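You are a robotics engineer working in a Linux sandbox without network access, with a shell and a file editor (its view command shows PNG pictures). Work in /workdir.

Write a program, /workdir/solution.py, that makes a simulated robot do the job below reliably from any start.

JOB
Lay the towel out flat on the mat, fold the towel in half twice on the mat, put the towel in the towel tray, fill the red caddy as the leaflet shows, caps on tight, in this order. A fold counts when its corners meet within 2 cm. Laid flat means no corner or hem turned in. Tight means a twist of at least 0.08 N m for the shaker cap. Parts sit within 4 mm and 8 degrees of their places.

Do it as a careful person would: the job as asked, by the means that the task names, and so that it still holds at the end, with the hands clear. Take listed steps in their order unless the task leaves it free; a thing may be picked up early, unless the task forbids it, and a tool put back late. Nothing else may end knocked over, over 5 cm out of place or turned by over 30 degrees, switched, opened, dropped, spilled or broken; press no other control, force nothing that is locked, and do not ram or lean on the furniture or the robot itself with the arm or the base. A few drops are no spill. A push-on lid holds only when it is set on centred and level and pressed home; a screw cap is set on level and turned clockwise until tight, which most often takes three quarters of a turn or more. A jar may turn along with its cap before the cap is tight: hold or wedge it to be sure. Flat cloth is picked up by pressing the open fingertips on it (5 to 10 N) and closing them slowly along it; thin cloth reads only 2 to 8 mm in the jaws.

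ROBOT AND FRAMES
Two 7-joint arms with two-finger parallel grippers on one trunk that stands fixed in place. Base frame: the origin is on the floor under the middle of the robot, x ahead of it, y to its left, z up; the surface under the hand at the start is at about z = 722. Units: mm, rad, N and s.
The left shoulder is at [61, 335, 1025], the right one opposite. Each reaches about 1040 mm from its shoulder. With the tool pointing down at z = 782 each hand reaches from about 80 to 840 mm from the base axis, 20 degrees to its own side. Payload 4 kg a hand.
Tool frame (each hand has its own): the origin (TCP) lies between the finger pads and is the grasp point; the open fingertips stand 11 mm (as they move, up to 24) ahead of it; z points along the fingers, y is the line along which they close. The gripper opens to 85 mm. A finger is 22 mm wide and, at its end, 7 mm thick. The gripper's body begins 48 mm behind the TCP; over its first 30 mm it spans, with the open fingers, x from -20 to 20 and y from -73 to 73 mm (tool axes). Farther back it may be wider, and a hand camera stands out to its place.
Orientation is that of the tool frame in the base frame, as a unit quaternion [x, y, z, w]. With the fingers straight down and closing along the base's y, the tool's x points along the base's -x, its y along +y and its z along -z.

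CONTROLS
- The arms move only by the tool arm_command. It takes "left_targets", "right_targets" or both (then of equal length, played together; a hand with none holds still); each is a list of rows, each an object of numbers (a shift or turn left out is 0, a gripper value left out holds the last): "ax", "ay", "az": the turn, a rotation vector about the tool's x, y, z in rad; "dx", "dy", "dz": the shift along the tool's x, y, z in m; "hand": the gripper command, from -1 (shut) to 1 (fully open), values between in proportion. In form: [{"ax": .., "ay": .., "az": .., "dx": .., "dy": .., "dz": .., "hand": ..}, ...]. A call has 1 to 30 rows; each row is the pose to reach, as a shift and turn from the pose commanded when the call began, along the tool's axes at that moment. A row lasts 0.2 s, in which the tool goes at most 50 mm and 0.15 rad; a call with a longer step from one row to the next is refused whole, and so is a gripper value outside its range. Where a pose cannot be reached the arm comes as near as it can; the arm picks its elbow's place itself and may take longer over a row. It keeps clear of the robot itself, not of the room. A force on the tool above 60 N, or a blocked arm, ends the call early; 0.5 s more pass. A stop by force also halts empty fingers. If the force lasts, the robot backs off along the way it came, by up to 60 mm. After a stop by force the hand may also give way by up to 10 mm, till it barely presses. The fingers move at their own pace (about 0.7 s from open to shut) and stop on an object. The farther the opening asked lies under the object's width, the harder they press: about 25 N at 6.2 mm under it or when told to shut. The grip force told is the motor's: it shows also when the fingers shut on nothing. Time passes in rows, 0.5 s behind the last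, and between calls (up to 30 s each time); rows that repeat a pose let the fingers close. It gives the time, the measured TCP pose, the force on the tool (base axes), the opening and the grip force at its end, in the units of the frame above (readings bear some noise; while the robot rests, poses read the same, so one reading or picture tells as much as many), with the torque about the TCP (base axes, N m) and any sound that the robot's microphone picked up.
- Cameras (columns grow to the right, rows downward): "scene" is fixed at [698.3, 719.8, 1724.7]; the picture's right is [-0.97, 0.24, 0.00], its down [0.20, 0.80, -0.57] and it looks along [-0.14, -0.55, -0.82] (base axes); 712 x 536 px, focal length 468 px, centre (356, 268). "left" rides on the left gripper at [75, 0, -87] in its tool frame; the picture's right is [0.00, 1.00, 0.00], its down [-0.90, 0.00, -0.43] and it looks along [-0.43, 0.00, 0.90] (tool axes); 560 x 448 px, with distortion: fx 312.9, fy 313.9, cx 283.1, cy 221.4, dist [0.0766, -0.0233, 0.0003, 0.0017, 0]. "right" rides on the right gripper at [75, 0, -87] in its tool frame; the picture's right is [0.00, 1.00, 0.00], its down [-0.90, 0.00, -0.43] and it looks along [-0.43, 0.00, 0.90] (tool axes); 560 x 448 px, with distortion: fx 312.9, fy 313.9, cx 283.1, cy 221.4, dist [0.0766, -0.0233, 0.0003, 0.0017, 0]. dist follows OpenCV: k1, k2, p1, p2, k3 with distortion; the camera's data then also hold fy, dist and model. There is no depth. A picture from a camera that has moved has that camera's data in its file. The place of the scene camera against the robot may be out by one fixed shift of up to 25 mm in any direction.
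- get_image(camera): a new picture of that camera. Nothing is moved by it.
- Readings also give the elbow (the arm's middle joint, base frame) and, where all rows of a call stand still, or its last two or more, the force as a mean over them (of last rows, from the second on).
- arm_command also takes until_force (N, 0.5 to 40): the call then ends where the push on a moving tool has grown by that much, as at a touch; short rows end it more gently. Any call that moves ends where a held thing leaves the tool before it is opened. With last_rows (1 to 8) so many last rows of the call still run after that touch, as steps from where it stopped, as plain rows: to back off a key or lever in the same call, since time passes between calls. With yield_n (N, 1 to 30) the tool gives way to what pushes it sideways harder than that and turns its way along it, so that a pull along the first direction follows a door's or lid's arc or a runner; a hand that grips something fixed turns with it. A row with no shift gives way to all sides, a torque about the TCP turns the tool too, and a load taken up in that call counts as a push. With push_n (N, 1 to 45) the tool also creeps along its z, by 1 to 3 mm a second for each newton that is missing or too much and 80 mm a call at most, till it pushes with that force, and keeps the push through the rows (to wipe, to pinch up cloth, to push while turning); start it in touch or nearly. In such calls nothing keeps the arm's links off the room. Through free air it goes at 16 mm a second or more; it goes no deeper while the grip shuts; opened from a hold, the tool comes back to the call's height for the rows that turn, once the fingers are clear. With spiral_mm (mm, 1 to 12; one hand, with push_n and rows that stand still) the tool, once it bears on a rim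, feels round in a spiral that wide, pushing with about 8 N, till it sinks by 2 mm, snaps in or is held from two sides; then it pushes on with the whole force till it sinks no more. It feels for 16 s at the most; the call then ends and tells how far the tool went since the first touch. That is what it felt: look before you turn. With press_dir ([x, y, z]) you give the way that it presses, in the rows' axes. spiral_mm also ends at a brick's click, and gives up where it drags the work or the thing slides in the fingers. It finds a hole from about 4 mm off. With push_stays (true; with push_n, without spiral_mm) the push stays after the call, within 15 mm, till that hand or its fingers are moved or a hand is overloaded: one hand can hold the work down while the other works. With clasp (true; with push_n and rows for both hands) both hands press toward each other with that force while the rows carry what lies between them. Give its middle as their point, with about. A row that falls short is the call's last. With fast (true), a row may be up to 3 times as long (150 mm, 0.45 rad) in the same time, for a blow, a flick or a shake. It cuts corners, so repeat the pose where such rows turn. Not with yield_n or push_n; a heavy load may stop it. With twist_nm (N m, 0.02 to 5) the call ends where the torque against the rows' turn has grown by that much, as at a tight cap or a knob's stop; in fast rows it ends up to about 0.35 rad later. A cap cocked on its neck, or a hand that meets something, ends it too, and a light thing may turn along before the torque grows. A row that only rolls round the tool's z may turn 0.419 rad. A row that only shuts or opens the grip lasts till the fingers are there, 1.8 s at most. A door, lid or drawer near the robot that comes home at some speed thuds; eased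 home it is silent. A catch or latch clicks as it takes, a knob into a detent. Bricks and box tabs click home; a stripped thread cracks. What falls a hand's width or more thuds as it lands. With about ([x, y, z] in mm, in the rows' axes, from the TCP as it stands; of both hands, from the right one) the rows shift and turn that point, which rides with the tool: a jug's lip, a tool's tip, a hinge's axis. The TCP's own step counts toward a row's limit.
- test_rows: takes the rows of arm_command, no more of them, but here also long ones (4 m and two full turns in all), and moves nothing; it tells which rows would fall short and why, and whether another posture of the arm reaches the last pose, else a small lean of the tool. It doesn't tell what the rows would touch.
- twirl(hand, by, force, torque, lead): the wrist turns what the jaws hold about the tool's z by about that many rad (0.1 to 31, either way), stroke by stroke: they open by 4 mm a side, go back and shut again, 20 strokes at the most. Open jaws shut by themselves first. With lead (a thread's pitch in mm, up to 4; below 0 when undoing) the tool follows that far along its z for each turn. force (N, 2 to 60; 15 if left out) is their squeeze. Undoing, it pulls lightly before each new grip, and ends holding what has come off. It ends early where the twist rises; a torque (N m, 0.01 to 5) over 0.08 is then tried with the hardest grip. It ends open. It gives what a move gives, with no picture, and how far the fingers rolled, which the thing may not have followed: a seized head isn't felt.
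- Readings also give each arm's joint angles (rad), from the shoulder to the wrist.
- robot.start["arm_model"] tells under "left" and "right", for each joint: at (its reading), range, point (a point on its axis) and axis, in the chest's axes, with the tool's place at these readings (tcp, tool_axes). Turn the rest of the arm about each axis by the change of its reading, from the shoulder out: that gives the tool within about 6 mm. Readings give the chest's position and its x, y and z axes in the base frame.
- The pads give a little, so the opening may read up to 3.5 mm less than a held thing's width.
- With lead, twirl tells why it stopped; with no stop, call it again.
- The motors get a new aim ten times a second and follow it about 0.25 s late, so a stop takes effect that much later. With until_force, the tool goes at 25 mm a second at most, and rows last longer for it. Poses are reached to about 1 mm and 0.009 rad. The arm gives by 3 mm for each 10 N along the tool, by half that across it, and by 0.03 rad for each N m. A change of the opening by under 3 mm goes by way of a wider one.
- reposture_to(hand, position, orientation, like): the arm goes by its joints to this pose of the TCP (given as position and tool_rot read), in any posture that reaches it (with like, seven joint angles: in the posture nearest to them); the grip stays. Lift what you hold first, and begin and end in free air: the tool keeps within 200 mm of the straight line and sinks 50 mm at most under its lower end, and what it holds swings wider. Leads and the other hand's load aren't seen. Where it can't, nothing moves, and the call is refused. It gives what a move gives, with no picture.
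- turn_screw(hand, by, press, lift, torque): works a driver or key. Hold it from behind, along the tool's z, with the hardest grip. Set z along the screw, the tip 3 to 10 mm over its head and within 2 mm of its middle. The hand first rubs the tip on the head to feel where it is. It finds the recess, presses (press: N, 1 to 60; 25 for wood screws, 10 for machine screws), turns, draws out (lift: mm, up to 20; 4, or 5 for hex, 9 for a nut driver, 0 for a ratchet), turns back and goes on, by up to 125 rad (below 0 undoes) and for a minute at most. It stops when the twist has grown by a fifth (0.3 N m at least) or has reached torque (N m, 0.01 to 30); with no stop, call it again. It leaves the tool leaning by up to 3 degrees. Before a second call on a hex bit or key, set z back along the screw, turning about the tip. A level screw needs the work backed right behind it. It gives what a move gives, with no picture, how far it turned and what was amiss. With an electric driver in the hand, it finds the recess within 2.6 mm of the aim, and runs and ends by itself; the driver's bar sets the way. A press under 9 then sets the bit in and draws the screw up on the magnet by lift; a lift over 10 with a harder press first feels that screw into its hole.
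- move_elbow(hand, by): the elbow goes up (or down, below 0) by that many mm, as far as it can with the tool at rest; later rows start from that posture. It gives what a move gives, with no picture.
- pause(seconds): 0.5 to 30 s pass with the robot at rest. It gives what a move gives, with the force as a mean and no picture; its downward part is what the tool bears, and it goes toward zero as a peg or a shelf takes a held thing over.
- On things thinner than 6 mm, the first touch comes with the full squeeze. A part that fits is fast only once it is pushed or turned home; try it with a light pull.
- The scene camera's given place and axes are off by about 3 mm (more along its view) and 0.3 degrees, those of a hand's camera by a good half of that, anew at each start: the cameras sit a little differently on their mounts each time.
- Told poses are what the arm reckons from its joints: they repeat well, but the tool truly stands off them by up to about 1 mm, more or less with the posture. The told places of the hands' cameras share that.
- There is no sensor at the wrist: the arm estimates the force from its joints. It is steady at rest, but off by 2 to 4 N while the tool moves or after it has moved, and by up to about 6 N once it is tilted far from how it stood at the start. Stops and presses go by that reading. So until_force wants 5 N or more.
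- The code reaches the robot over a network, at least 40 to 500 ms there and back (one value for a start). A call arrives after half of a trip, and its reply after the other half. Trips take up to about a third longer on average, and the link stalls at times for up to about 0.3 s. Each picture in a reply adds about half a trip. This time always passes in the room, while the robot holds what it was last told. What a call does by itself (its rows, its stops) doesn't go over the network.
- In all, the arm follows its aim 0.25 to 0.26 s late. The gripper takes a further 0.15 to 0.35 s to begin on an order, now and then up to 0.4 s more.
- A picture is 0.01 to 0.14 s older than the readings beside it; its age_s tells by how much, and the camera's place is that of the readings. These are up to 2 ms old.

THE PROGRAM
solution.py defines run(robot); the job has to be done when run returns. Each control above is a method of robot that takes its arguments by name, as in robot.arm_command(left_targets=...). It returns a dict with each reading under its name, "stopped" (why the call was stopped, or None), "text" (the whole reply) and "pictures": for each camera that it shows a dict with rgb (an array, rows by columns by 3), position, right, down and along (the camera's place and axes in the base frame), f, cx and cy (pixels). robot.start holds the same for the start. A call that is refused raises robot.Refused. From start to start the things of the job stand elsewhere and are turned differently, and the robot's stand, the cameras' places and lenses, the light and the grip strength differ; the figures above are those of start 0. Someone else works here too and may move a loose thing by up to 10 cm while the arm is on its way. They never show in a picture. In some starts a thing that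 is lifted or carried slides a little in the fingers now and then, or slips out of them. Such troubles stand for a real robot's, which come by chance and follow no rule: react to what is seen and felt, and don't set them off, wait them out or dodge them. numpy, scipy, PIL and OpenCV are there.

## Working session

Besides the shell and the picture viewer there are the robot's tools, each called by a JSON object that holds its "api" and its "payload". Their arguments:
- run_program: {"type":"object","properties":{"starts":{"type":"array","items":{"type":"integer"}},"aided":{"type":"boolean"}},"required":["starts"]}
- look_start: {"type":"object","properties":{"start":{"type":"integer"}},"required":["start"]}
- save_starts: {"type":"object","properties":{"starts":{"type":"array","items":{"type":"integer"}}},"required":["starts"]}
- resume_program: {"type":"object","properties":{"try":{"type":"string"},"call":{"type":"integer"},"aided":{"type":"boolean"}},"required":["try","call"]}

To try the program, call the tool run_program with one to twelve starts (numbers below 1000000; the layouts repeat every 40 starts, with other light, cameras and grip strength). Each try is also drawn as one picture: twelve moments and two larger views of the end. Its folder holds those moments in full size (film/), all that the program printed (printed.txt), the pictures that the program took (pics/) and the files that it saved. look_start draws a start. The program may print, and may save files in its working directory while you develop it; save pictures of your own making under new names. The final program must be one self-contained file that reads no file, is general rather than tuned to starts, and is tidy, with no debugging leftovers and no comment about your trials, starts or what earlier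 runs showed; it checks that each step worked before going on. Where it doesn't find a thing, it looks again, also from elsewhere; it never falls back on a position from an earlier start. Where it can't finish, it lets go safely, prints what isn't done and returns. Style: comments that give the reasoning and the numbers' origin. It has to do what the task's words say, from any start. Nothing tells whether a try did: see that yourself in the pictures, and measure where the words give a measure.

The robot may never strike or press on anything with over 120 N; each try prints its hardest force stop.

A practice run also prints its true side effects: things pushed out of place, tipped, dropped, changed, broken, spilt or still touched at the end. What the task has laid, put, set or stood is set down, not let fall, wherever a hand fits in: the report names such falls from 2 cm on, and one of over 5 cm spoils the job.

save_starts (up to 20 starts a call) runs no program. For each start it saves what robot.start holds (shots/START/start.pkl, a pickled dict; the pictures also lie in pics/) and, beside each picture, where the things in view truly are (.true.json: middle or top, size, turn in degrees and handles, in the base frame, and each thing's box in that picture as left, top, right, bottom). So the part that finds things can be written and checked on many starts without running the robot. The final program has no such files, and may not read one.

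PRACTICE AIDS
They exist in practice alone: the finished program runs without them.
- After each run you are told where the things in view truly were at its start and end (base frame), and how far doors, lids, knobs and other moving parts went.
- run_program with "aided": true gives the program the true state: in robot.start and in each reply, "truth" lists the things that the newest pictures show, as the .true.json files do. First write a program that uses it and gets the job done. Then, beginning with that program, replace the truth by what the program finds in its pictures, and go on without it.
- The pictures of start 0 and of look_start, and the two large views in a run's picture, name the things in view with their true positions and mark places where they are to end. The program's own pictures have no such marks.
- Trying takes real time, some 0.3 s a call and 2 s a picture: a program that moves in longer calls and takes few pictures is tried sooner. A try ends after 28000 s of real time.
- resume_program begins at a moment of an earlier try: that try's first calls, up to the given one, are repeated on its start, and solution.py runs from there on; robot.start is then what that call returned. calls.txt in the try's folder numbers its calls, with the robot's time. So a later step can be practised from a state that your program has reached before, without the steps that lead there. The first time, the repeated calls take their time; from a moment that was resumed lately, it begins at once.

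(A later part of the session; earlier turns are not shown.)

```bash
cd /workdir && cat src/e_shapes.py src/f_caddy.py
```

```text
# Colours by hue in degrees. The parts' paints lie 20 degrees or more apart in every light.
OTHER_COLOUR, WHITE, RED, ORANGE, YELLOW, GREEN, TEAL, BLUE, PURPLE = range(9)
HUES = {RED: (-20, 11), ORANGE: (11, 34), YELLOW: (34, 66), GREEN: (95, 163),
        TEAL: (163, 198), BLUE: (198, 236), PURPLE: (245, 310)}


def colours_of(rgb):
    """The colour of each pixel. White is told from the grey table, and the bag roll's blue from the
    paler mat, by their own levels in this picture."""
    hue, saturation, value = cv2.split(cv2.cvtColor(cv2.GaussianBlur(rgb, (0, 0), 0.7) / 255.0, cv2.COLOR_RGB2HSV))
    hue = (hue + 30.0) % 360.0 - 30.0
    colours = np.full(hue.shape, OTHER_COLOUR, np.uint8)
    for colour, (low, high) in HUES.items():
        colours[(hue >= low) & (hue < high) & (saturation > 0.3) & (value > 0.13)] = colour
    blue = colours == BLUE
    mat = np.median(saturation[blue]) if blue.sum() > 12000 else 0.36
    colours[blue & (saturation < mat + 0.06)] = OTHER_COLOUR
    grey = saturation < 0.25
    if grey.any():
        colours[grey & (value > np.clip(1.45 * np.percentile(value[grey], 35), 0.4, 0.6))] = WHITE
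    return colours


def edge_points(view, image, pixels, normals, reach, signed):
    """Moves each pixel along its normal to the strongest step of the image within `reach` pixels.
    Returns the new pixels and the steps' heights. With `signed`, only steps down count."""
    along = np.arange(-reach - 1.0, reach + 1.1, 0.5)
    spread = np.c_[-normals[:, 1], normals[:, 0]][:, None, None] * vec(-1.5, 0.0, 1.5)[:, None]
    probes = (pixels[:, None, None] + normals[:, None, None] * along[:, None, None] + spread).astype(np.float32)
    probes = probes.reshape(len(pixels), -1, 2)
    values = cv2.remap(image, probes[..., 0], probes[..., 1], cv2.INTER_CUBIC)
    values = values.reshape(len(pixels), len(along), 3, -1).mean(2)
    steps, along = values[:, :-4] - values[:, 4:], along[2:-2]
    steps = steps[..., 0] if signed else np.linalg.norm(steps, axis=2)
    best = np.clip(np.argmax(steps * np.exp(-0.5 * (along / reach) ** 2), 1), 1, len(along) - 2)
    before, peak, after = (steps[np.arange(len(pixels)), best + k] for k in (-1, 0, 1))
    offsets = along[best] + 0.25 * np.clip((before - after) / np.minimum(before - 2 * peak + after, -1e-3), -2.0, 2.0)
    return pixels + normals * offsets[:, None], np.where(view.hidden(pixels), 0.0, peak)


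class Part:
    """A thing's shape: a profile of (height, radius, colour up to the next entry), swept round a
    circle or, for a box, round a rectangle. Its own frame lies at its middle with z up."""

    def __init__(self, name, profile, box=None):
        self.name, self.box = name, box
        self.height = max(z for z, _, _ in profile)
        self.radius = max(r for _, r, _ in profile) * (norm(box) if box else 1.0)
        section = np.array([heading(a) for a in np.arange(24) * np.pi / 12])
        facing = section
        if box:
            section = section / np.abs(section).max(1, keepdims=True)
            facing, section = np.trunc(section * 1.001), section * box
        self.vertices = np.vstack([np.c_[section * r, np.full(24, z - self.height / 2)] for z, r, _ in profile if r])
        rows = []
        for (z0, r0, colour), (z1, r1, _) in zip(profile, profile[1:] + profile[:1]):
            length = np.hypot(z1 - z0, (r1 - r0) * (np.mean(box) if box else 1.0))
            if colour is None:
                continue
            count = int(np.ceil(length / 7.0))
            for k, t in enumerate((np.arange(count) + 0.5) / count):
                r, some = r0 + (r1 - r0) * t, slice(k % 2, None, 2)
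                normals = np.c_[facing[some] * (z1 - z0), np.full(12, r0 - r1)]
                rows.append(np.c_[section[some] * r, np.full(12, z0 + (z1 - z0) * t - self.height / 2),
                                  normals / np.linalg.norm(normals, axis=1, keepdims=True),
                                  np.full(12, r * length / count), np.full(12, colour)])
        rows = np.vstack(rows)
        self.points, self.normals, self.areas, self.colours = rows[:, :3], rows[:, 3:6], rows[:, 6], rows[:, 7].astype(int)
        self.paints = np.setdiff1d(self.colours, [OTHER_COLOUR])

    def rests(self, upright):
        """The orientations in which it may stand, or lie, on the table."""
        yaws = np.arange(24) * np.pi / 12
        if upright:
            return [turn(UP * yaw) for yaw in (yaws[:12] if self.box else yaws[:1])]
        sides = [vec(0.0, np.pi / 2, 0.0)] + ([vec(np.pi / 2, 0.0, 0.0)] if self.box else [])
        return [turn(UP * yaw) @ turn(side) for side in sides for yaw in (yaws[:12] if self.box else yaws)]

    def likeness(self, views, centres, rot):
        """For each centre, the share of the surface that has its colour in the pictures, less the
        share of a halo round it that has those colours too. 1 is a perfect match."""
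        total, count = np.zeros(len(centres)), np.zeros(len(centres))
        points, normals, vertices = self.points @ rot.T, self.normals @ rot.T, self.vertices @ rot.T
        # White walls are in shade and look like the table. A label tells more than white does, and
        # its hole is all that tells the tape from the towel.
        worth = self.areas * np.select([self.colours == WHITE, self.colours == OTHER_COLOUR], [normals[:, 2] > 0.35, 8.0], 2.0)
        round_about = np.array([heading(a) for a in np.arange(12) * np.pi / 6])
        for view in views:
            eye = view.origin - centres
            eye /= np.linalg.norm(eye, axis=1, keepdims=True)
            weights = np.maximum(eye @ normals.T, 0.0) * worth
            colours, seen = view.colours_at(centres[:, None] + points)
            match = np.sum(weights * seen * (colours == self.colours), 1) / (np.sum(weights * seen, 1) + 1e-9)
            across = np.cross(eye, view.axes[1])
            across /= np.linalg.norm(across, axis=1, keepdims=True)
            ways = round_about @ np.stack([across, np.cross(eye, across)], 1)
            halo, _ = view.colours_at(centres[:, None] + vertices[np.argmax(ways @ vertices.T, 2)] + ways * 4.5)
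            in_view = np.sum(weights * seen, 1) > 0.7 * np.sum(weights, 1)
            total += in_view * (match - 0.7 * np.isin(halo, self.paints).mean(1))
            count += in_view
        return total / np.maximum(count, min(len(views), 2) * 0.7 + 0.3)

    def search(self, views, places, floor, upright=True):
        """The likeliest pose over these places on the table: (likeness, centre, orientation)."""
        best, rests = (-1.0, None, None), self.rests(upright)
        for rot in rests:
            centres = np.c_[places, np.full(len(places), floor - (self.vertices @ rot[2]).min())]
            # Only where some picture shows its colour on a point that faces up is it worth the whole test.
            probes = self.points[np.argsort(-(self.normals + 0.01 * self.points) @ rot[2])[:24:5]] @ rot.T
            hits = sum(np.isin(view.colours_at(centres[:, None] + probes)[0], self.paints).sum(1) for view in views)
            order = np.argsort(-hits)[:1500]
            centres = centres[order[hits[order] >= 2]]
            if len(centres):
                scores = self.likeness(views, centres, rot)
                best = max(best, (scores.max(), centres[np.argmax(scores)], rot), key=lambda b: b[0])
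        if best[1] is not None:
            centres = best[1] + np.c_[grid((-4.0, -4.0), (4.1, 4.1), 1.0), np.zeros(81)]
            scores = self.likeness(views, centres, best[2])
            best = (scores.max(), centres[scores > scores.max() - 0.02].mean(0), best[2])
        return best

    def silhouette(self, view, centre, rot):
        """Points in the part's frame along its outline in this picture, and the outline's normals there."""
        pixels = view.project(centre + self.vertices @ rot.T)
        hull = cv2.convexHull(pixels.astype(np.float32), returnPoints=False)[:, 0]
        hull = np.r_[hull, hull[0]]
        steps = np.diff(pixels[hull], axis=0)
        along = np.r_[0.0, np.cumsum(np.linalg.norm(steps, axis=1))]
        marks = (np.arange(60) + 0.5) / 60 * along[-1]
        steps = steps[np.searchsorted(along, marks) - 1]
        return (np.stack([np.interp(marks, along, self.vertices[hull, i]) for i in range(3)], 1),
                np.c_[steps[:, 1], -steps[:, 0]] / np.linalg.norm(steps, axis=1, keepdims=True))

    def refine(self, views, centre, rot):
        """Fits the outline to the pictures' edges by a level shift and a turn. Returns the centre,
        the orientation and the share of the outline that has an edge within a pixel."""
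        def posed(x):
            return centre + at(x, 0.0), turn(UP * x[2] / 30.0) @ rot
        x = np.zeros(4)     # the last lets the outline swell, so that blur doesn't pull it to one side
        for reach in (6.0, 4.0, 2.5):
            pos, now = posed(x)
            marks = []
            for view in views:
                points, normals = self.silhouette(view, pos, now)
                found, steps = edge_points(view, view.rgb, view.project(pos + points @ now.T), normals, reach, False)
                marks.append((view, points, normals, found, np.clip(steps / 30.0 - 0.2, 0.0, 1.0)))

            def misfit(x):
                pos, now = posed(x)
                return np.concatenate([(np.sum((view.project(pos + points @ now.T) - found) * normals, 1) + x[3]) * weights
                                       for view, points, normals, found, weights in marks] + [x * (0.1, 0.1, 0.1, 1.0)])
            fit = least_squares(misfit, x, loss="cauchy", f_scale=0.3 * reach, max_nfev=15)
            x = fit.x
        weights = np.concatenate([mark[4] for mark in marks])
        return (*posed(x), float(np.mean((weights > 0.1) & (np.abs(fit.fun[:-4]) < 1.5 * weights))))


# Heights and radii in mm, measured in pictures from the side and from above.
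ABSORBER = Part("absorber bottle", [(0, 0, WHITE), (0, 22, WHITE), (20, 22, ORANGE), (47, 22, WHITE), (53, 22, WHITE),
                                    (63, 13.7, WHITE), (75, 13.7, WHITE), (75, 0, None)])
EYEWASH = Part("eyewash bottle", [(0, 0, WHITE), (0, 18, WHITE), (23, 18, GREEN), (47, 18, WHITE), (53, 18, WHITE),
                                  (64, 9, WHITE), (75, 9, WHITE), (75, 0, None)])
BAG_ROLL = Part("bag roll", [(0, 0, BLUE), (0, 15, BLUE), (24, 15, WHITE), (46, 15, BLUE), (69, 15, BLUE),
                             (70, 14, BLUE), (70, 0, None)])
TUBE = Part("test strip tube", [(0, 0, PURPLE), (0, 10, PURPLE), (50, 10, WHITE), (50, 11, WHITE),
                                (59, 11, WHITE), (60, 10, WHITE), (60, 0, None)])
TAPE = Part("hazard tape", [(0, 15, YELLOW), (0, 27, YELLOW), (18, 27, YELLOW), (18, 15, None),
                            (18, 9, OTHER_COLOUR), (18, 0, None)])
GLOVES = Part("glove pack", [(0, 0, TEAL), (0, 1, TEAL), (60, 1, TEAL), (60, 0, None)], box=(12.5, 22.5))
SHAKER_CAP = Part("shaker cap", [(0, 0, ORANGE), (0, 18.3, ORANGE), (13, 18.3, ORANGE), (15, 17, ORANGE), (15, 0, None)])
DUST_CAP = Part("dust cap", [(0, 0, GREEN), (0, 13.5, GREEN), (12, 13, GREEN), (20, 11, GREEN), (20, 0, None)])
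PARTS = (TAPE, ABSORBER, EYEWASH, BAG_ROLL, GLOVES, TUBE, SHAKER_CAP, DUST_CAP)


# The caddy in its own frame: x along it, y toward the back row, z up from its foot. Measured by
# fitting pictures from several sides; the pockets are about 1.5 mm wider than their parts.
CADDY_FLOOR, CADDY_TOP = 5.0, 25.0
PLACES = {TAPE: (-59.0, -28.3), ABSORBER: (-52.0, 28.0), EYEWASH: (12.0, 28.0), BAG_ROLL: (64.0, 28.0),
          GLOVES: (14.0, -28.2), TUBE: (66.0, -28.0)}
POCKET_RADII = {ABSORBER: 22.8, EYEWASH: 18.7, BAG_ROLL: 15.8, TUBE: 10.8}
BOTTLE_OF = {SHAKER_CAP: ABSORBER, DUST_CAP: EYEWASH}
BLOCKS = (((-90.0, 2.0), (90.0, 60.0), CADDY_TOP), ((42.0, -60.0), (90.0, 2.0), CADDY_TOP),
          ((-3.0, -56.0), (31.0, -2.0), 20.0), ((-90.0, -60.0), (42.0, 2.0), CADDY_FLOOR))


def caddy_edges(filled):
    """Points along the edges of the caddy's upper faces, and the level way out over each edge."""
    rows = []
    for a, b, z in (((90, 60), (-90, 60), CADDY_TOP), ((-90, 60), (-90, 2), CADDY_TOP), ((-90, 2), (-10, 2), CADDY_TOP),
                    ((42, 2), (42, -60), CADDY_TOP), ((42, -60), (90, -60), CADDY_TOP), ((90, -60), (90, 60), CADDY_TOP),
                    ((-90, -15), (-90, -60), CADDY_FLOOR), ((-90, -60), (-10, -60), CADDY_FLOOR)):
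        a, b = at(a, z), at(b, z)
        rows += [np.r_[p, np.cross(unit(b - a), UP)] for p in np.linspace(a, b, int(norm(b - a) / 4.0))[1:-1]]
    for part, radius in POCKET_RADII.items():
        if part not in filled:
            ways = [at(heading(a), 0.0) for a in np.arange(32) * np.pi / 16]
            rows += [np.r_[at(PLACES[part], CADDY_TOP) + way * radius, -way] for way in ways]
    return np.array(rows)[:, :3], np.array(rows)[:, 3:]


def fit_caddy(views, pose, filled=(), calibrate=False):
    """Fits the caddy's edges, at each of which the red gets weaker. With `calibrate` the camera's error
    is fitted too: it turns with the hand from picture to picture, while the caddy stays.
    Returns the pose, the share of the edges that were found, and that error."""
    points, outward = caddy_edges(filled)
    redness = [v.rgb[..., 0] - 0.5 * (v.rgb[..., 1] + v.rgb[..., 2]) for v in views]
    # Pixels of misfit per unit of each unknown: the caddy stands on the table, or at most 2 mm higher
    # on the mat, and a camera is a few mm off.
    doubt = np.r_[0.0, 0.0, 1.0, 0.5, 0.5, 0.0, np.full(3, 0.4), np.full(3, 0.8)] if calibrate else vec(0, 0, 3, 3, 3, 0)

    def posed(x):
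        return pose[0] + x[:3], turn(x[3:6] / 100.0) @ pose[1], [v.corrected(x[6:]) if calibrate else v for v in views]
    x = np.zeros(len(doubt))
    for reach in (9.0, 6.0, 4.0, 2.0, 2.0):
        pos, rot, now = posed(x)
        marks = []
        for view, image in zip(now, redness):
            edges = pos + points @ rot.T
            pixels = view.project(edges)
            along = view.project(edges + np.cross(UP, outward) @ rot.T) - pixels
            normals = np.c_[-along[:, 1], along[:, 0]] / (np.linalg.norm(along, axis=1, keepdims=True) + 1e-9)
            found, steps = edge_points(view, image, pixels, normals, reach, True)
            marks.append((found, normals, steps > 8.0, ~view.hidden(pixels)))

        def misfit(x):
            pos, rot, now = posed(x)
            return np.concatenate([np.sum((view.project(pos + points @ rot.T) - found) * normals, 1)[strong]
                                   for view, (found, normals, strong, _) in zip(now, marks)])
        # The pull of the doubts must not fade as that of outlying edges does.
        weights = 1.0 / np.sqrt(1.0 + (misfit(x) / (0.5 * reach)) ** 2)
        for _ in range(2):
            x = least_squares(lambda x: np.r_[misfit(x) * weights, x * (doubt + 0.01)], x, max_nfev=6).x
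            weights = 1.0 / np.sqrt(1.0 + (misfit(x) / (0.2 * reach)) ** 2)
    share = np.sum(np.abs(misfit(x)) < 1.0) / max(sum(mark[3].sum() for mark in marks), 0.6 * len(points))
    return posed(x)[:2], float(share), x[6:]


def find_caddy(views, filled=()):
    """The caddy's pose from the red patch in the pictures, or None. Of the two ways round that the
    patch allows, the one with more edges wins."""
    chart = Chart((100.0, -200.0), (1050.0, 850.0), 2.0)
    points = np.dstack([chart.xy, np.full(chart.xy.shape[:2], TABLE_Z + 18.0)])
    patches = []
    for view in views:
        colours, seen = view.colours_at(points)
        labels, count = ndimage.label(ndimage.binary_closing(colours == RED, iterations=2))
        if count:
            patch = labels == 1 + np.argmax(np.bincount(labels.ravel())[1:])
            if seen[ndimage.binary_dilation(patch, iterations=2)].all():
                middle, size, angle = cv2.minAreaRect(chart.xy[patch].astype(np.float32))
                patches.append((norm(np.sort(size) - (120.0, 180.0)), view, middle, np.radians(angle + 90.0 * (size[0] < size[1]))))
    if not patches:
        return None
    off, view, middle, yaw = min(patches, key=lambda patch: patch[0])
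    fits = [fit_caddy([view], (at(middle, TABLE_Z + 0.5), turn(UP * (yaw + flip))), filled) for flip in (0.0, np.pi)]
    pose, share, _ = max(fits, key=lambda fit: fit[1])
    return pose if off < 35.0 and share > 0.4 else None
```

```bash
cd /workdir && cat src/g_kit.py dev/f2.py dev/kdbg.py
```

```text
# How far above its foot each part is gripped: as high as its straight wall allows, so that the
# fingers stay above the pocket.
GRIP_HEIGHT = {TAPE: 0.0, ABSORBER: 41.0, EYEWASH: 41.0, BAG_ROLL: 50.0, GLOVES: 44.0, TUBE: 46.0,
               SHAKER_CAP: 0.0, DUST_CAP: 0.0}
PAD = 11.0              # the grip point lies this far behind the fingertips
CARRY_Z = TABLE_Z + 112.0   # a carried part's lowest point clears the capped bottles by 2 cm
ROOM = 7.0              # the open fingers stand this far off each side of a part


class Kit:
    """Finds the parts and fills the caddy. All of it lies on the left, so the left hand works alone."""

    def __init__(self, arms, mat):
        self.arms, self.mat, self.kin = arms, mat, arms.kin["left"]
        self.caddy = None
        self.loose = {}         # part: (centre, orientation)
        self.filled = []
        self.held = None        # the held part's centre and orientation in the tool frame
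        self.low, self.high = mat + (-290.0, -MAT_SIZE[1] / 2), mat + (320.0, 620.0)

    # Looking.

    def past_mat(self, xy):
        """How far a place lies outside the mat; below 0 inside."""
        return np.max(np.abs(xy[..., :2] - self.mat) - MAT_SIZE / 2, axis=-1)

    def floor(self, xy):
        return MAT_Z if self.past_mat(xy) < 0.0 else TABLE_Z

    def scan(self, rows=(440.0, 130.0)):
        """Pictures all over the left of the table; finds the caddy and every part not yet in it."""
        arms, views = self.arms, []
        spots = [(x, y) for k, y in enumerate(rows) for x in (-170.0, 20.0, 200.0)[::(-1) ** k]]
        for spot in spots:
            arms.travel({"left": arms.look_pose("left", at(self.mat + spot, MAT_Z), 450.0)}, {"left": FULL_OPEN})
            views.append(arms.look("left"))
        self.caddy = find_caddy(views, self.filled) or self.caddy
        self.loose = self.find_parts(views, [p for p in PARTS if p not in self.filled], grid(self.low, self.high, 5.0))

    def find_parts(self, views, wanted, places):
        """The surest finds come first and claim their ground, since a bottle's label alone looks like a cap."""
        found = {}
        taken = [(self.seat(p)[0], p.radius) for p in self.filled]
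        for upright, least in ((True, 0.55), (False, 0.5), (True, 0.3)):
            while True:
                free = places
                for centre, radius in taken:
                    free = free[np.linalg.norm(free - centre[:2], axis=1) > radius + 8.0]
                finds = sorted(((*p.search(views, free, TABLE_Z + 1.0, upright), p) for p in wanted if p not in found),
                               key=lambda find: -find[0])
                finds = [find for find in finds if find[0] > least]
                clash = False
                for _, centre, rot, part in finds:
                    if any(norm((centre - c)[:2]) < r + 7.0 for c, r in taken):
                        clash = True
                    else:
                        found[part] = (centre, rot)
                        taken.append((centre, part.radius))
                if not clash:
                    break
        return found

    def overhead(self, point, distance, rot, rows=(90.0, 200.0)):
        """The TCP's place from which the camera, at this orientation of the tool, sees a point as
        nearly from above as these picture rows allow."""
        place, axes, focal, middle = self.arms.mount["left"]
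        down = axes @ rot.T @ -UP
        row = np.clip(middle + focal * down[1] / max(down[2], 0.1), *rows)
        return point - rot @ (place + unit(axes[2] + axes[1] * (row - middle) / focal) * distance)

    def calibrate(self):
        """The camera sits 1 to 4 mm off its told place, which is more than the pockets forgive."""
        arms, views = self.arms, []
        middle = self.caddy[0] + UP * CADDY_TOP
        for side, distance, row in ((-1.45, 270.0, 130.0), (0.0, 190.0, 130.0), (0.0, 290.0, 210.0), (1.45, 270.0, 130.0)):
            rot = tool(angle_of(middle - self.kin.shoulder) + side)
            pos = self.overhead(middle, distance, rot, (row, row))
            if self.kin.reaches(pos, rot):
                arms.travel({"left": (pos, rot)}, {"left": FULL_OPEN})
                views.append(View(arms.picture("left")))
        pose = find_caddy(views[:1], self.filled) or self.caddy
        pose, share, error = fit_caddy(views, pose, self.filled, calibrate=True)
        if share < 0.75 or len(views) < 3:
            return False
        self.caddy, arms.camera_error["left"] = pose, error
        return True

    def look_at_caddy(self, rot):
        """Fits the caddy anew, also with a part in the hand. Returns how far it has moved."""
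        arms, before = self.arms, self.caddy
        for distance in (290.0, 430.0):
            pos = self.overhead(before[0] + UP * CADDY_TOP, distance, rot, (100.0, 110.0))
            arms.travel({"left": (pos, rot) if self.kin.reaches(pos, rot) else arms.look_pose("left", before[0], distance, row=100.0)})
            view = arms.look("left")
            view.last_row = 195.0 if self.held else view.last_row
            pose, share, _ = fit_caddy([view], before, self.filled)
            pose = pose if share > 0.6 else find_caddy([view], self.filled)
            if pose:
                self.caddy = pose
                return norm(pose[0] - before[0]) + 100.0 * norm(rotvec_of(pose[1] @ before[1].T))
        raise Setback("the caddy isn't where it was")

    def seat(self, part):
        """Centre and orientation of a part in its place in the caddy."""
        pos, rot = self.caddy
        if part in BOTTLE_OF:       # the cap's top is 2 mm thick
            local = at(PLACES[BOTTLE_OF[part]], CADDY_FLOOR + BOTTLE_OF[part].height + 2.0 - part.height / 2)
        else:
            local = at(PLACES[part], CADDY_FLOOR + part.height / 2)
        return pos + rot @ local, rot

    # Planning.

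    def obstacles(self, but=()):
        """Points on the caddy and the parts."""
        poses = {**self.loose, **{p: self.seat(p) for p in self.filled}}
        clouds = [centre + part.vertices @ rot.T for part, (centre, rot) in poses.items() if part not in but]
        clouds += [centre + part.points[::2] @ rot.T for part, (centre, rot) in poses.items() if part not in but]
        tops = [np.c_[g, np.full(len(g), z)] for low, high, z in BLOCKS for g in [grid(low, np.add(high, 0.1), 6.0)]]
        return np.vstack(clouds + [self.caddy[0] + np.vstack(tops) @ self.caddy[1].T])

    def holds_of(self, part, centre, rot, leans, points):
        """The ways to hold a part that rests at this pose, as (cost, lean, width, TCP, orientation). The fingers
        close level and across the part, and may lean about that line."""
        upright = rot[2, 2] > 0.7
        if not upright:
            yaws = angle_of(rot[:, 2]) + vec(0.0, np.pi)
        elif part.box:
            yaws = angle_of(rot[:, 1]) + np.arange(4) * np.pi / 2
        else:
            yaws = np.arange(24) * np.pi / 12 + angle_of(self.caddy[1][:, 0])
        floor = centre[2] + (part.vertices @ rot[2]).min()
        holds = []
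        for lean, yaw in itertools.product(leans, yaws):
            now = tool(yaw, heading(yaw) * lean)
            width = np.ptp(part.vertices @ rot.T @ now[:, 1])
            point = centre + rot[:, 2] * (max(GRIP_HEIGHT[part], 0.0 if upright else part.height / 2) - part.height / 2)
            # The lower corner of a fingertip, 22 mm wide, stays 2.5 mm above the table.
            point[2] = max(point[2], floor + 2.5 + PAD * np.cos(lean) + 11.0 * abs(np.sin(lean)))
            pos = point - now[:, 2] * (tips_ahead(width) - PAD)
            if self.kin.reaches(pos, now, 0.15) and self.kin.reaches(pos + UP * 115.0, now, 0.15):
                gap = hand_clearance(pos, now, width + 2 * ROOM, points)
                aside = abs(wrap(yaw - angle_of(centre - self.kin.shoulder)))
                if gap > 1.0 and aside < 2.4:
                    holds.append((3.0 * abs(lean) + 0.2 * aside ** 2 + 0.25 * max(14.0 - gap, 0.0) + 0.1 * width,
                                  lean, width, pos, now))
        return sorted(holds, key=lambda hold: hold[0])

    def plan(self, part, goal, leans):
        """The best pair of a hold where the part is and one at the goal that are the same hold of the
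        part: (TCP, orientation) of the first and the orientation of the second. None if there is none."""
        centre, rot = self.loose[part]
        points = self.obstacles([part, BOTTLE_OF.get(part)] if goal[0][2] > TABLE_Z + 60.0 else [part])
        pairs = []
        for cost, lean, width, pos, now in self.holds_of(part, centre, rot, leans, self.obstacles([part])):
            if rot[2, 2] < 0.7:     # standing it up swings the hand by a right angle
                lean += np.sign(now[:, 0] @ at(rot[:, 2], 0.0)) * np.pi / 2
            if -0.61 < lean < 1.2 and all(abs(lean - pair[1]) > 0.01 or abs(width - pair[2]) > 5.0 for pair in pairs):
                pairs.append((cost, lean, width, pos, now))
        pairs = [(cost + end[0], pos, now, end[4]) for cost, lean, width, pos, now in pairs
                 for end in self.holds_of(part, *goal, [lean], points) if abs(end[2] - width) < 5.0]
        return min(pairs, key=lambda pair: pair[0])[1:] if pairs else None

    def free_spots(self, part, least_y):
        """Places on level ground with room for the fingers all round, the handiest first."""
        spots = grid((self.low[0] + 55.0, least_y), self.high - 80.0, 15.0)
        spots = spots[np.abs(self.past_mat(spots)) > part.radius + 14.0]
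        points = np.vstack([self.obstacles([part])[::3, :2], self.avoid])
        gaps = np.array([np.linalg.norm(points - spot, axis=1).min() for spot in spots]) - part.radius
        reach = np.linalg.norm(spots - self.kin.shoulder[:2], axis=1)
        cost = 6.0 * np.maximum(75.0 - gaps, 0.0) + np.abs(reach - 560.0) + 0.3 * np.linalg.norm(spots - self.loose[part][0][:2], axis=1)
        return [spots[i] for i in np.argsort(cost) if gaps[i] > 25.0][:12]

    avoid = np.zeros((0, 2))

    # Handling.

    def sight(self, part, rot, distance):
        """Looks at a loose part from above and notes its pose. Returns how far it has moved."""
        arms, (centre, turned) = self.arms, self.loose[part]
        pos = self.overhead(centre, distance, rot)
        arms.travel({"left": (pos, rot) if self.kin.reaches(pos, rot) else arms.look_pose("left", centre, distance)}, {"left": FULL_OPEN})
        view = arms.look("left")
        likeness, found, now = part.search([view], grid(centre[:2] - 16.0, centre[:2] + 16.1, 4.0), self.floor(centre), turned[2, 2] > 0.7)
        if likeness < 0.25:
            found, now = centre, turned
        found, now, share = part.refine([view], found, now)
        if share < 0.55:
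            raise Setback("the %s isn't where it was" % part.name)
        self.loose[part] = (found, now)
        return norm(found - centre)

    def pick(self, part, goal, leans):
        """Takes a part so that it can be put at the goal. Returns the tool's orientation there."""
        arms = self.arms
        plan = self.plan(part, goal, leans)
        if plan:
            self.sight(part, plan[1], 220.0)
            plan = self.plan(part, goal, leans)
        if not plan:
            return None
        pos, rot, end = plan
        centre, turned = self.loose[part]
        width = np.ptp(part.vertices @ turned.T @ rot[:, 1])
        above = pos + UP * max(centre[2] + (part.vertices @ turned[2]).max() + 45.0 - pos[2], 60.0)
        arms.travel({"left": (at(pos, max(above[2], TABLE_Z + 125.0)), rot)})
        # Someone may have moved it meanwhile.
        if part.likeness([arms.look("left")], centre[None], turned)[0] < 0.2:
            raise Setback("the %s has moved" % part.name)
        arms.move("left", above, grip=width + 2 * ROOM)
        if not arms.move("left", pos, step=6.0, until_force=9.0):
            arms.move("left", above + UP * 30.0)
            raise Setback("the fingers met something beside the %s" % part.name)
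        arms.grip("left", 0.0)
        if not -5.0 < arms.width("left") - width < 2.5:
            self.let_go(width)
            raise Setback("the fingers missed the %s" % part.name)
        pos, rot = arms.pose("left")
        # The closing fingers have pushed it to their middle.
        self.held = (rot.T @ (centre - pos) * (1.0, 0.0, 1.0), width)
        del self.loose[part]
        self.carry(part, at(pos, pos[2] + CARRY_Z - TABLE_Z), rot)
        return end

    def carry(self, part, pos, rot):
        self.arms.travel({"left": (pos, rot)})
        if self.arms.width("left") < self.held[1] - 6.0:
            self.held = None
            raise Setback("the %s slipped out of the fingers" % part.name)

    def let_go(self, width):
        arms = self.arms
        arms.grip("left", width + 9.0)
        arms.move("left", at(arms.pos("left"), max(arms.pos("left")[2] + 45.0, TABLE_Z + 125.0)))
        self.held = None

    def lower(self, part, centre, rot, clear):
        """Brings the held part over `centre` and lowers it till it bears. Returns how far above
        that place it stopped."""
        arms = self.arms
        pos = centre - rot @ self.held[0]
        self.carry(part, at(pos, max(pos[2] + CARRY_Z - centre[2] + part.height / 2, pos[2] + clear)), rot)
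        self.carry(part, pos + UP * clear, rot)
        arms.move("left", pos - UP * 5.0, step=2.5, until_force=6.0)
        return arms.pos("left")[2] - pos[2]

    def set_aside(self, part, least_y):
        """Stands a part upright on a free spot."""
        for spot in self.free_spots(part, least_y):
            yaw = angle_of(spot - self.kin.shoulder[:2]) + np.pi / 2
            goal = (at(spot, self.floor(spot) + part.height / 2), turn(UP * yaw))
            rot = self.pick(part, goal, np.arange(-0.4, 1.11, 0.1))
            if rot is not None:
                self.lower(part, goal[0], rot, 14.0)
                self.let_go(self.held[1])
                self.loose[part] = goal
                return
        raise Setback("the hand can't take the %s where it is" % part.name)

    def fetch(self, part, leans):
        """Takes a part for its place. One that lies, leans on the mat's edge or is too far for that
        hold is first stood on a better spot."""
        for _ in range(3):
            centre, rot = self.loose[part]
            if rot[2, 2] > 0.7 and abs(self.past_mat(centre)) > part.radius + 5.0:
                end = self.pick(part, self.seat(part), leans)
                if end is not None:
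                    return end
            self.set_aside(part, self.mat[1] - 60.0)
        raise Setback("the hand can't bring the %s to its place" % part.name)

    def insert(self, part):
        arms = self.arms
        rot = self.fetch(part, np.arange(-0.4, 0.41, 0.1))
        self.look_at_caddy(rot)
        depth = 28.0 if part is TAPE else 20.0
        high = self.lower(part, self.seat(part)[0], rot, depth + 10.0)
        for search in ({}, {"spiral_mm": 3.0}):
          if high > 5.0:
            arms.play({"left": [arms.pose("left")] * 6}, push_n=10.0, press_dir=(rot.T @ -UP).tolist(), **search)
            high = arms.pos("left")[2] - (self.seat(part)[0] - rot @ self.held[0])[2]
        self.let_go(self.held[1])
        self.filled.append(part)
        return high
def attempt(K,f,part):
    for k in range(3):
        try:
            if part not in K.loose: log('R missing',part.name); return
            return f(part)
        except Lost as e: log('R lost',e); scan(K)
        except Failed as e: log('R failed',e); return
def body(robot):
    A,K=start_kit(robot); scan(K); log('R cal',K.calibrate(),R1(A.camera_error['left']))
    variant=int(robot.start['pictures']['scene']['position'][0]*10)%2
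    def ins(part):
        h=K.insert(part); A.picture('left'); log('R in',part.name[:6],round(h,1),true_local(part.name))
    for part in PARTS[:6]: attempt(K,ins,part)
    def state(w,cap):
        A.picture('left'); log('R',w,'z',round(A.pos('left')[2]-z0[0],1),'F',R0(A.force('left')),'Tz',A.last['left_torque'][2],true_local(cap.name),true_local(BOTTLE_OF[cap].name)[3:],txt(A.last))
    z0=[0]
    def cap(part):
        rot=K.fetch(part,[0.0]); K.look_at_caddy(rot); z0[0]=(K.seat(part)[0]-rot@K.held[0])[2]
        K.lower(part,K.seat(part)[0],rot,24.0); state('touch',part)
        if part is DUST_CAP:
            for f in (10,20,30): A.play({'left':[A.pose('left')]*8},push_n=f); state('push%d'%f,part)
        elif variant==0:
            for k in range(3):
                A.last=robot.twirl(hand='left',by=4.0,force=20,torque=0.12,lead=3.0); state('twirl',part)
        else:
            for k in range(5):
                p,R=A.pose('left'); A.play({'left':[(p,R)]*3+[(p,R@turn([0,0,0.2*i])) for i in range(1,9)]},push_n=12,twist_nm=0.15); state('turn',part)
                A.grip('left',45); A.play({'left':A.line('left',A.pos('left'),R)}); A.grip('left',0)
        K.let_go(K.held[1]); K.filled.append(part); state('end',part)
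    for part in PARTS[6:]: attempt(K,cap,part)
    A.travel({'left':A.look_pose('left',K.caddy[0],400)}); A.picture('left')
import json,traceback
_TOWEL[0]=False
trace(Kit,'sight','calibrate','look_at_caddy','lower','set_aside','insert')
def true_local(name):
    c=TRUTH['spill kit caddy']; t=TRUTH[name]; u=heading(np.radians(c['yaw'])); d=vec(*t['centre'][:2])-c['centre'][:2]
    return R1([d@u,d@left_of(u),t['foot_top_z'][0]-c['centre'][2]+16,t['tilt'],t['yaw']])
def start_kit(robot):
    A=Arms(robot)
    for t in robot.start.get('truth') or []: TRUTH[t['name']]=t
    K=Kit(A,vec(*TRUTH['mat']['top'][:2]))
    A.travel({'right':(vec(430,-430,1080),tool(0.0))})
    return A,K
def scan(K):
    K.scan(); log('R scan',{p.name[:5]:(round(norm(c[:2]-TRUTH[p.name]['centre'][:2])) if p.name in TRUTH else -1,round(r[2,2])) for p,(c,r) in K.loose.items()})
def run(robot):
    try: body(robot)
    except Exception: log('R EXC',traceback.format_exc()[-500:])
META=[]
def khook(self,part,centre,rot):
    A=self.arms; A.picture('left'); p,R=A.pose('left')
    META.append(dict(n=_N[0],part=part.name,pos=p.tolist(),rot=R.tolist(),held=self.held[0].tolist(),goal=centre.tolist(),err=A.camera_error['left'].tolist(),caddy=[self.caddy[0].tolist(),self.caddy[1].tolist()],filled=[q.name for q in self.filled],truth=TRUTH.get(part.name)))
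    json.dump(META,open('meta.json','w'))
Kit.hook=khook
def tr(*names):
    return [(n[:5],true_local(n)) for n in names]
def txt(r): return [l for l in r['text'].split('\n') if not re.match(r'(left|right|time|chest)[_ :]',l)]
import re
```

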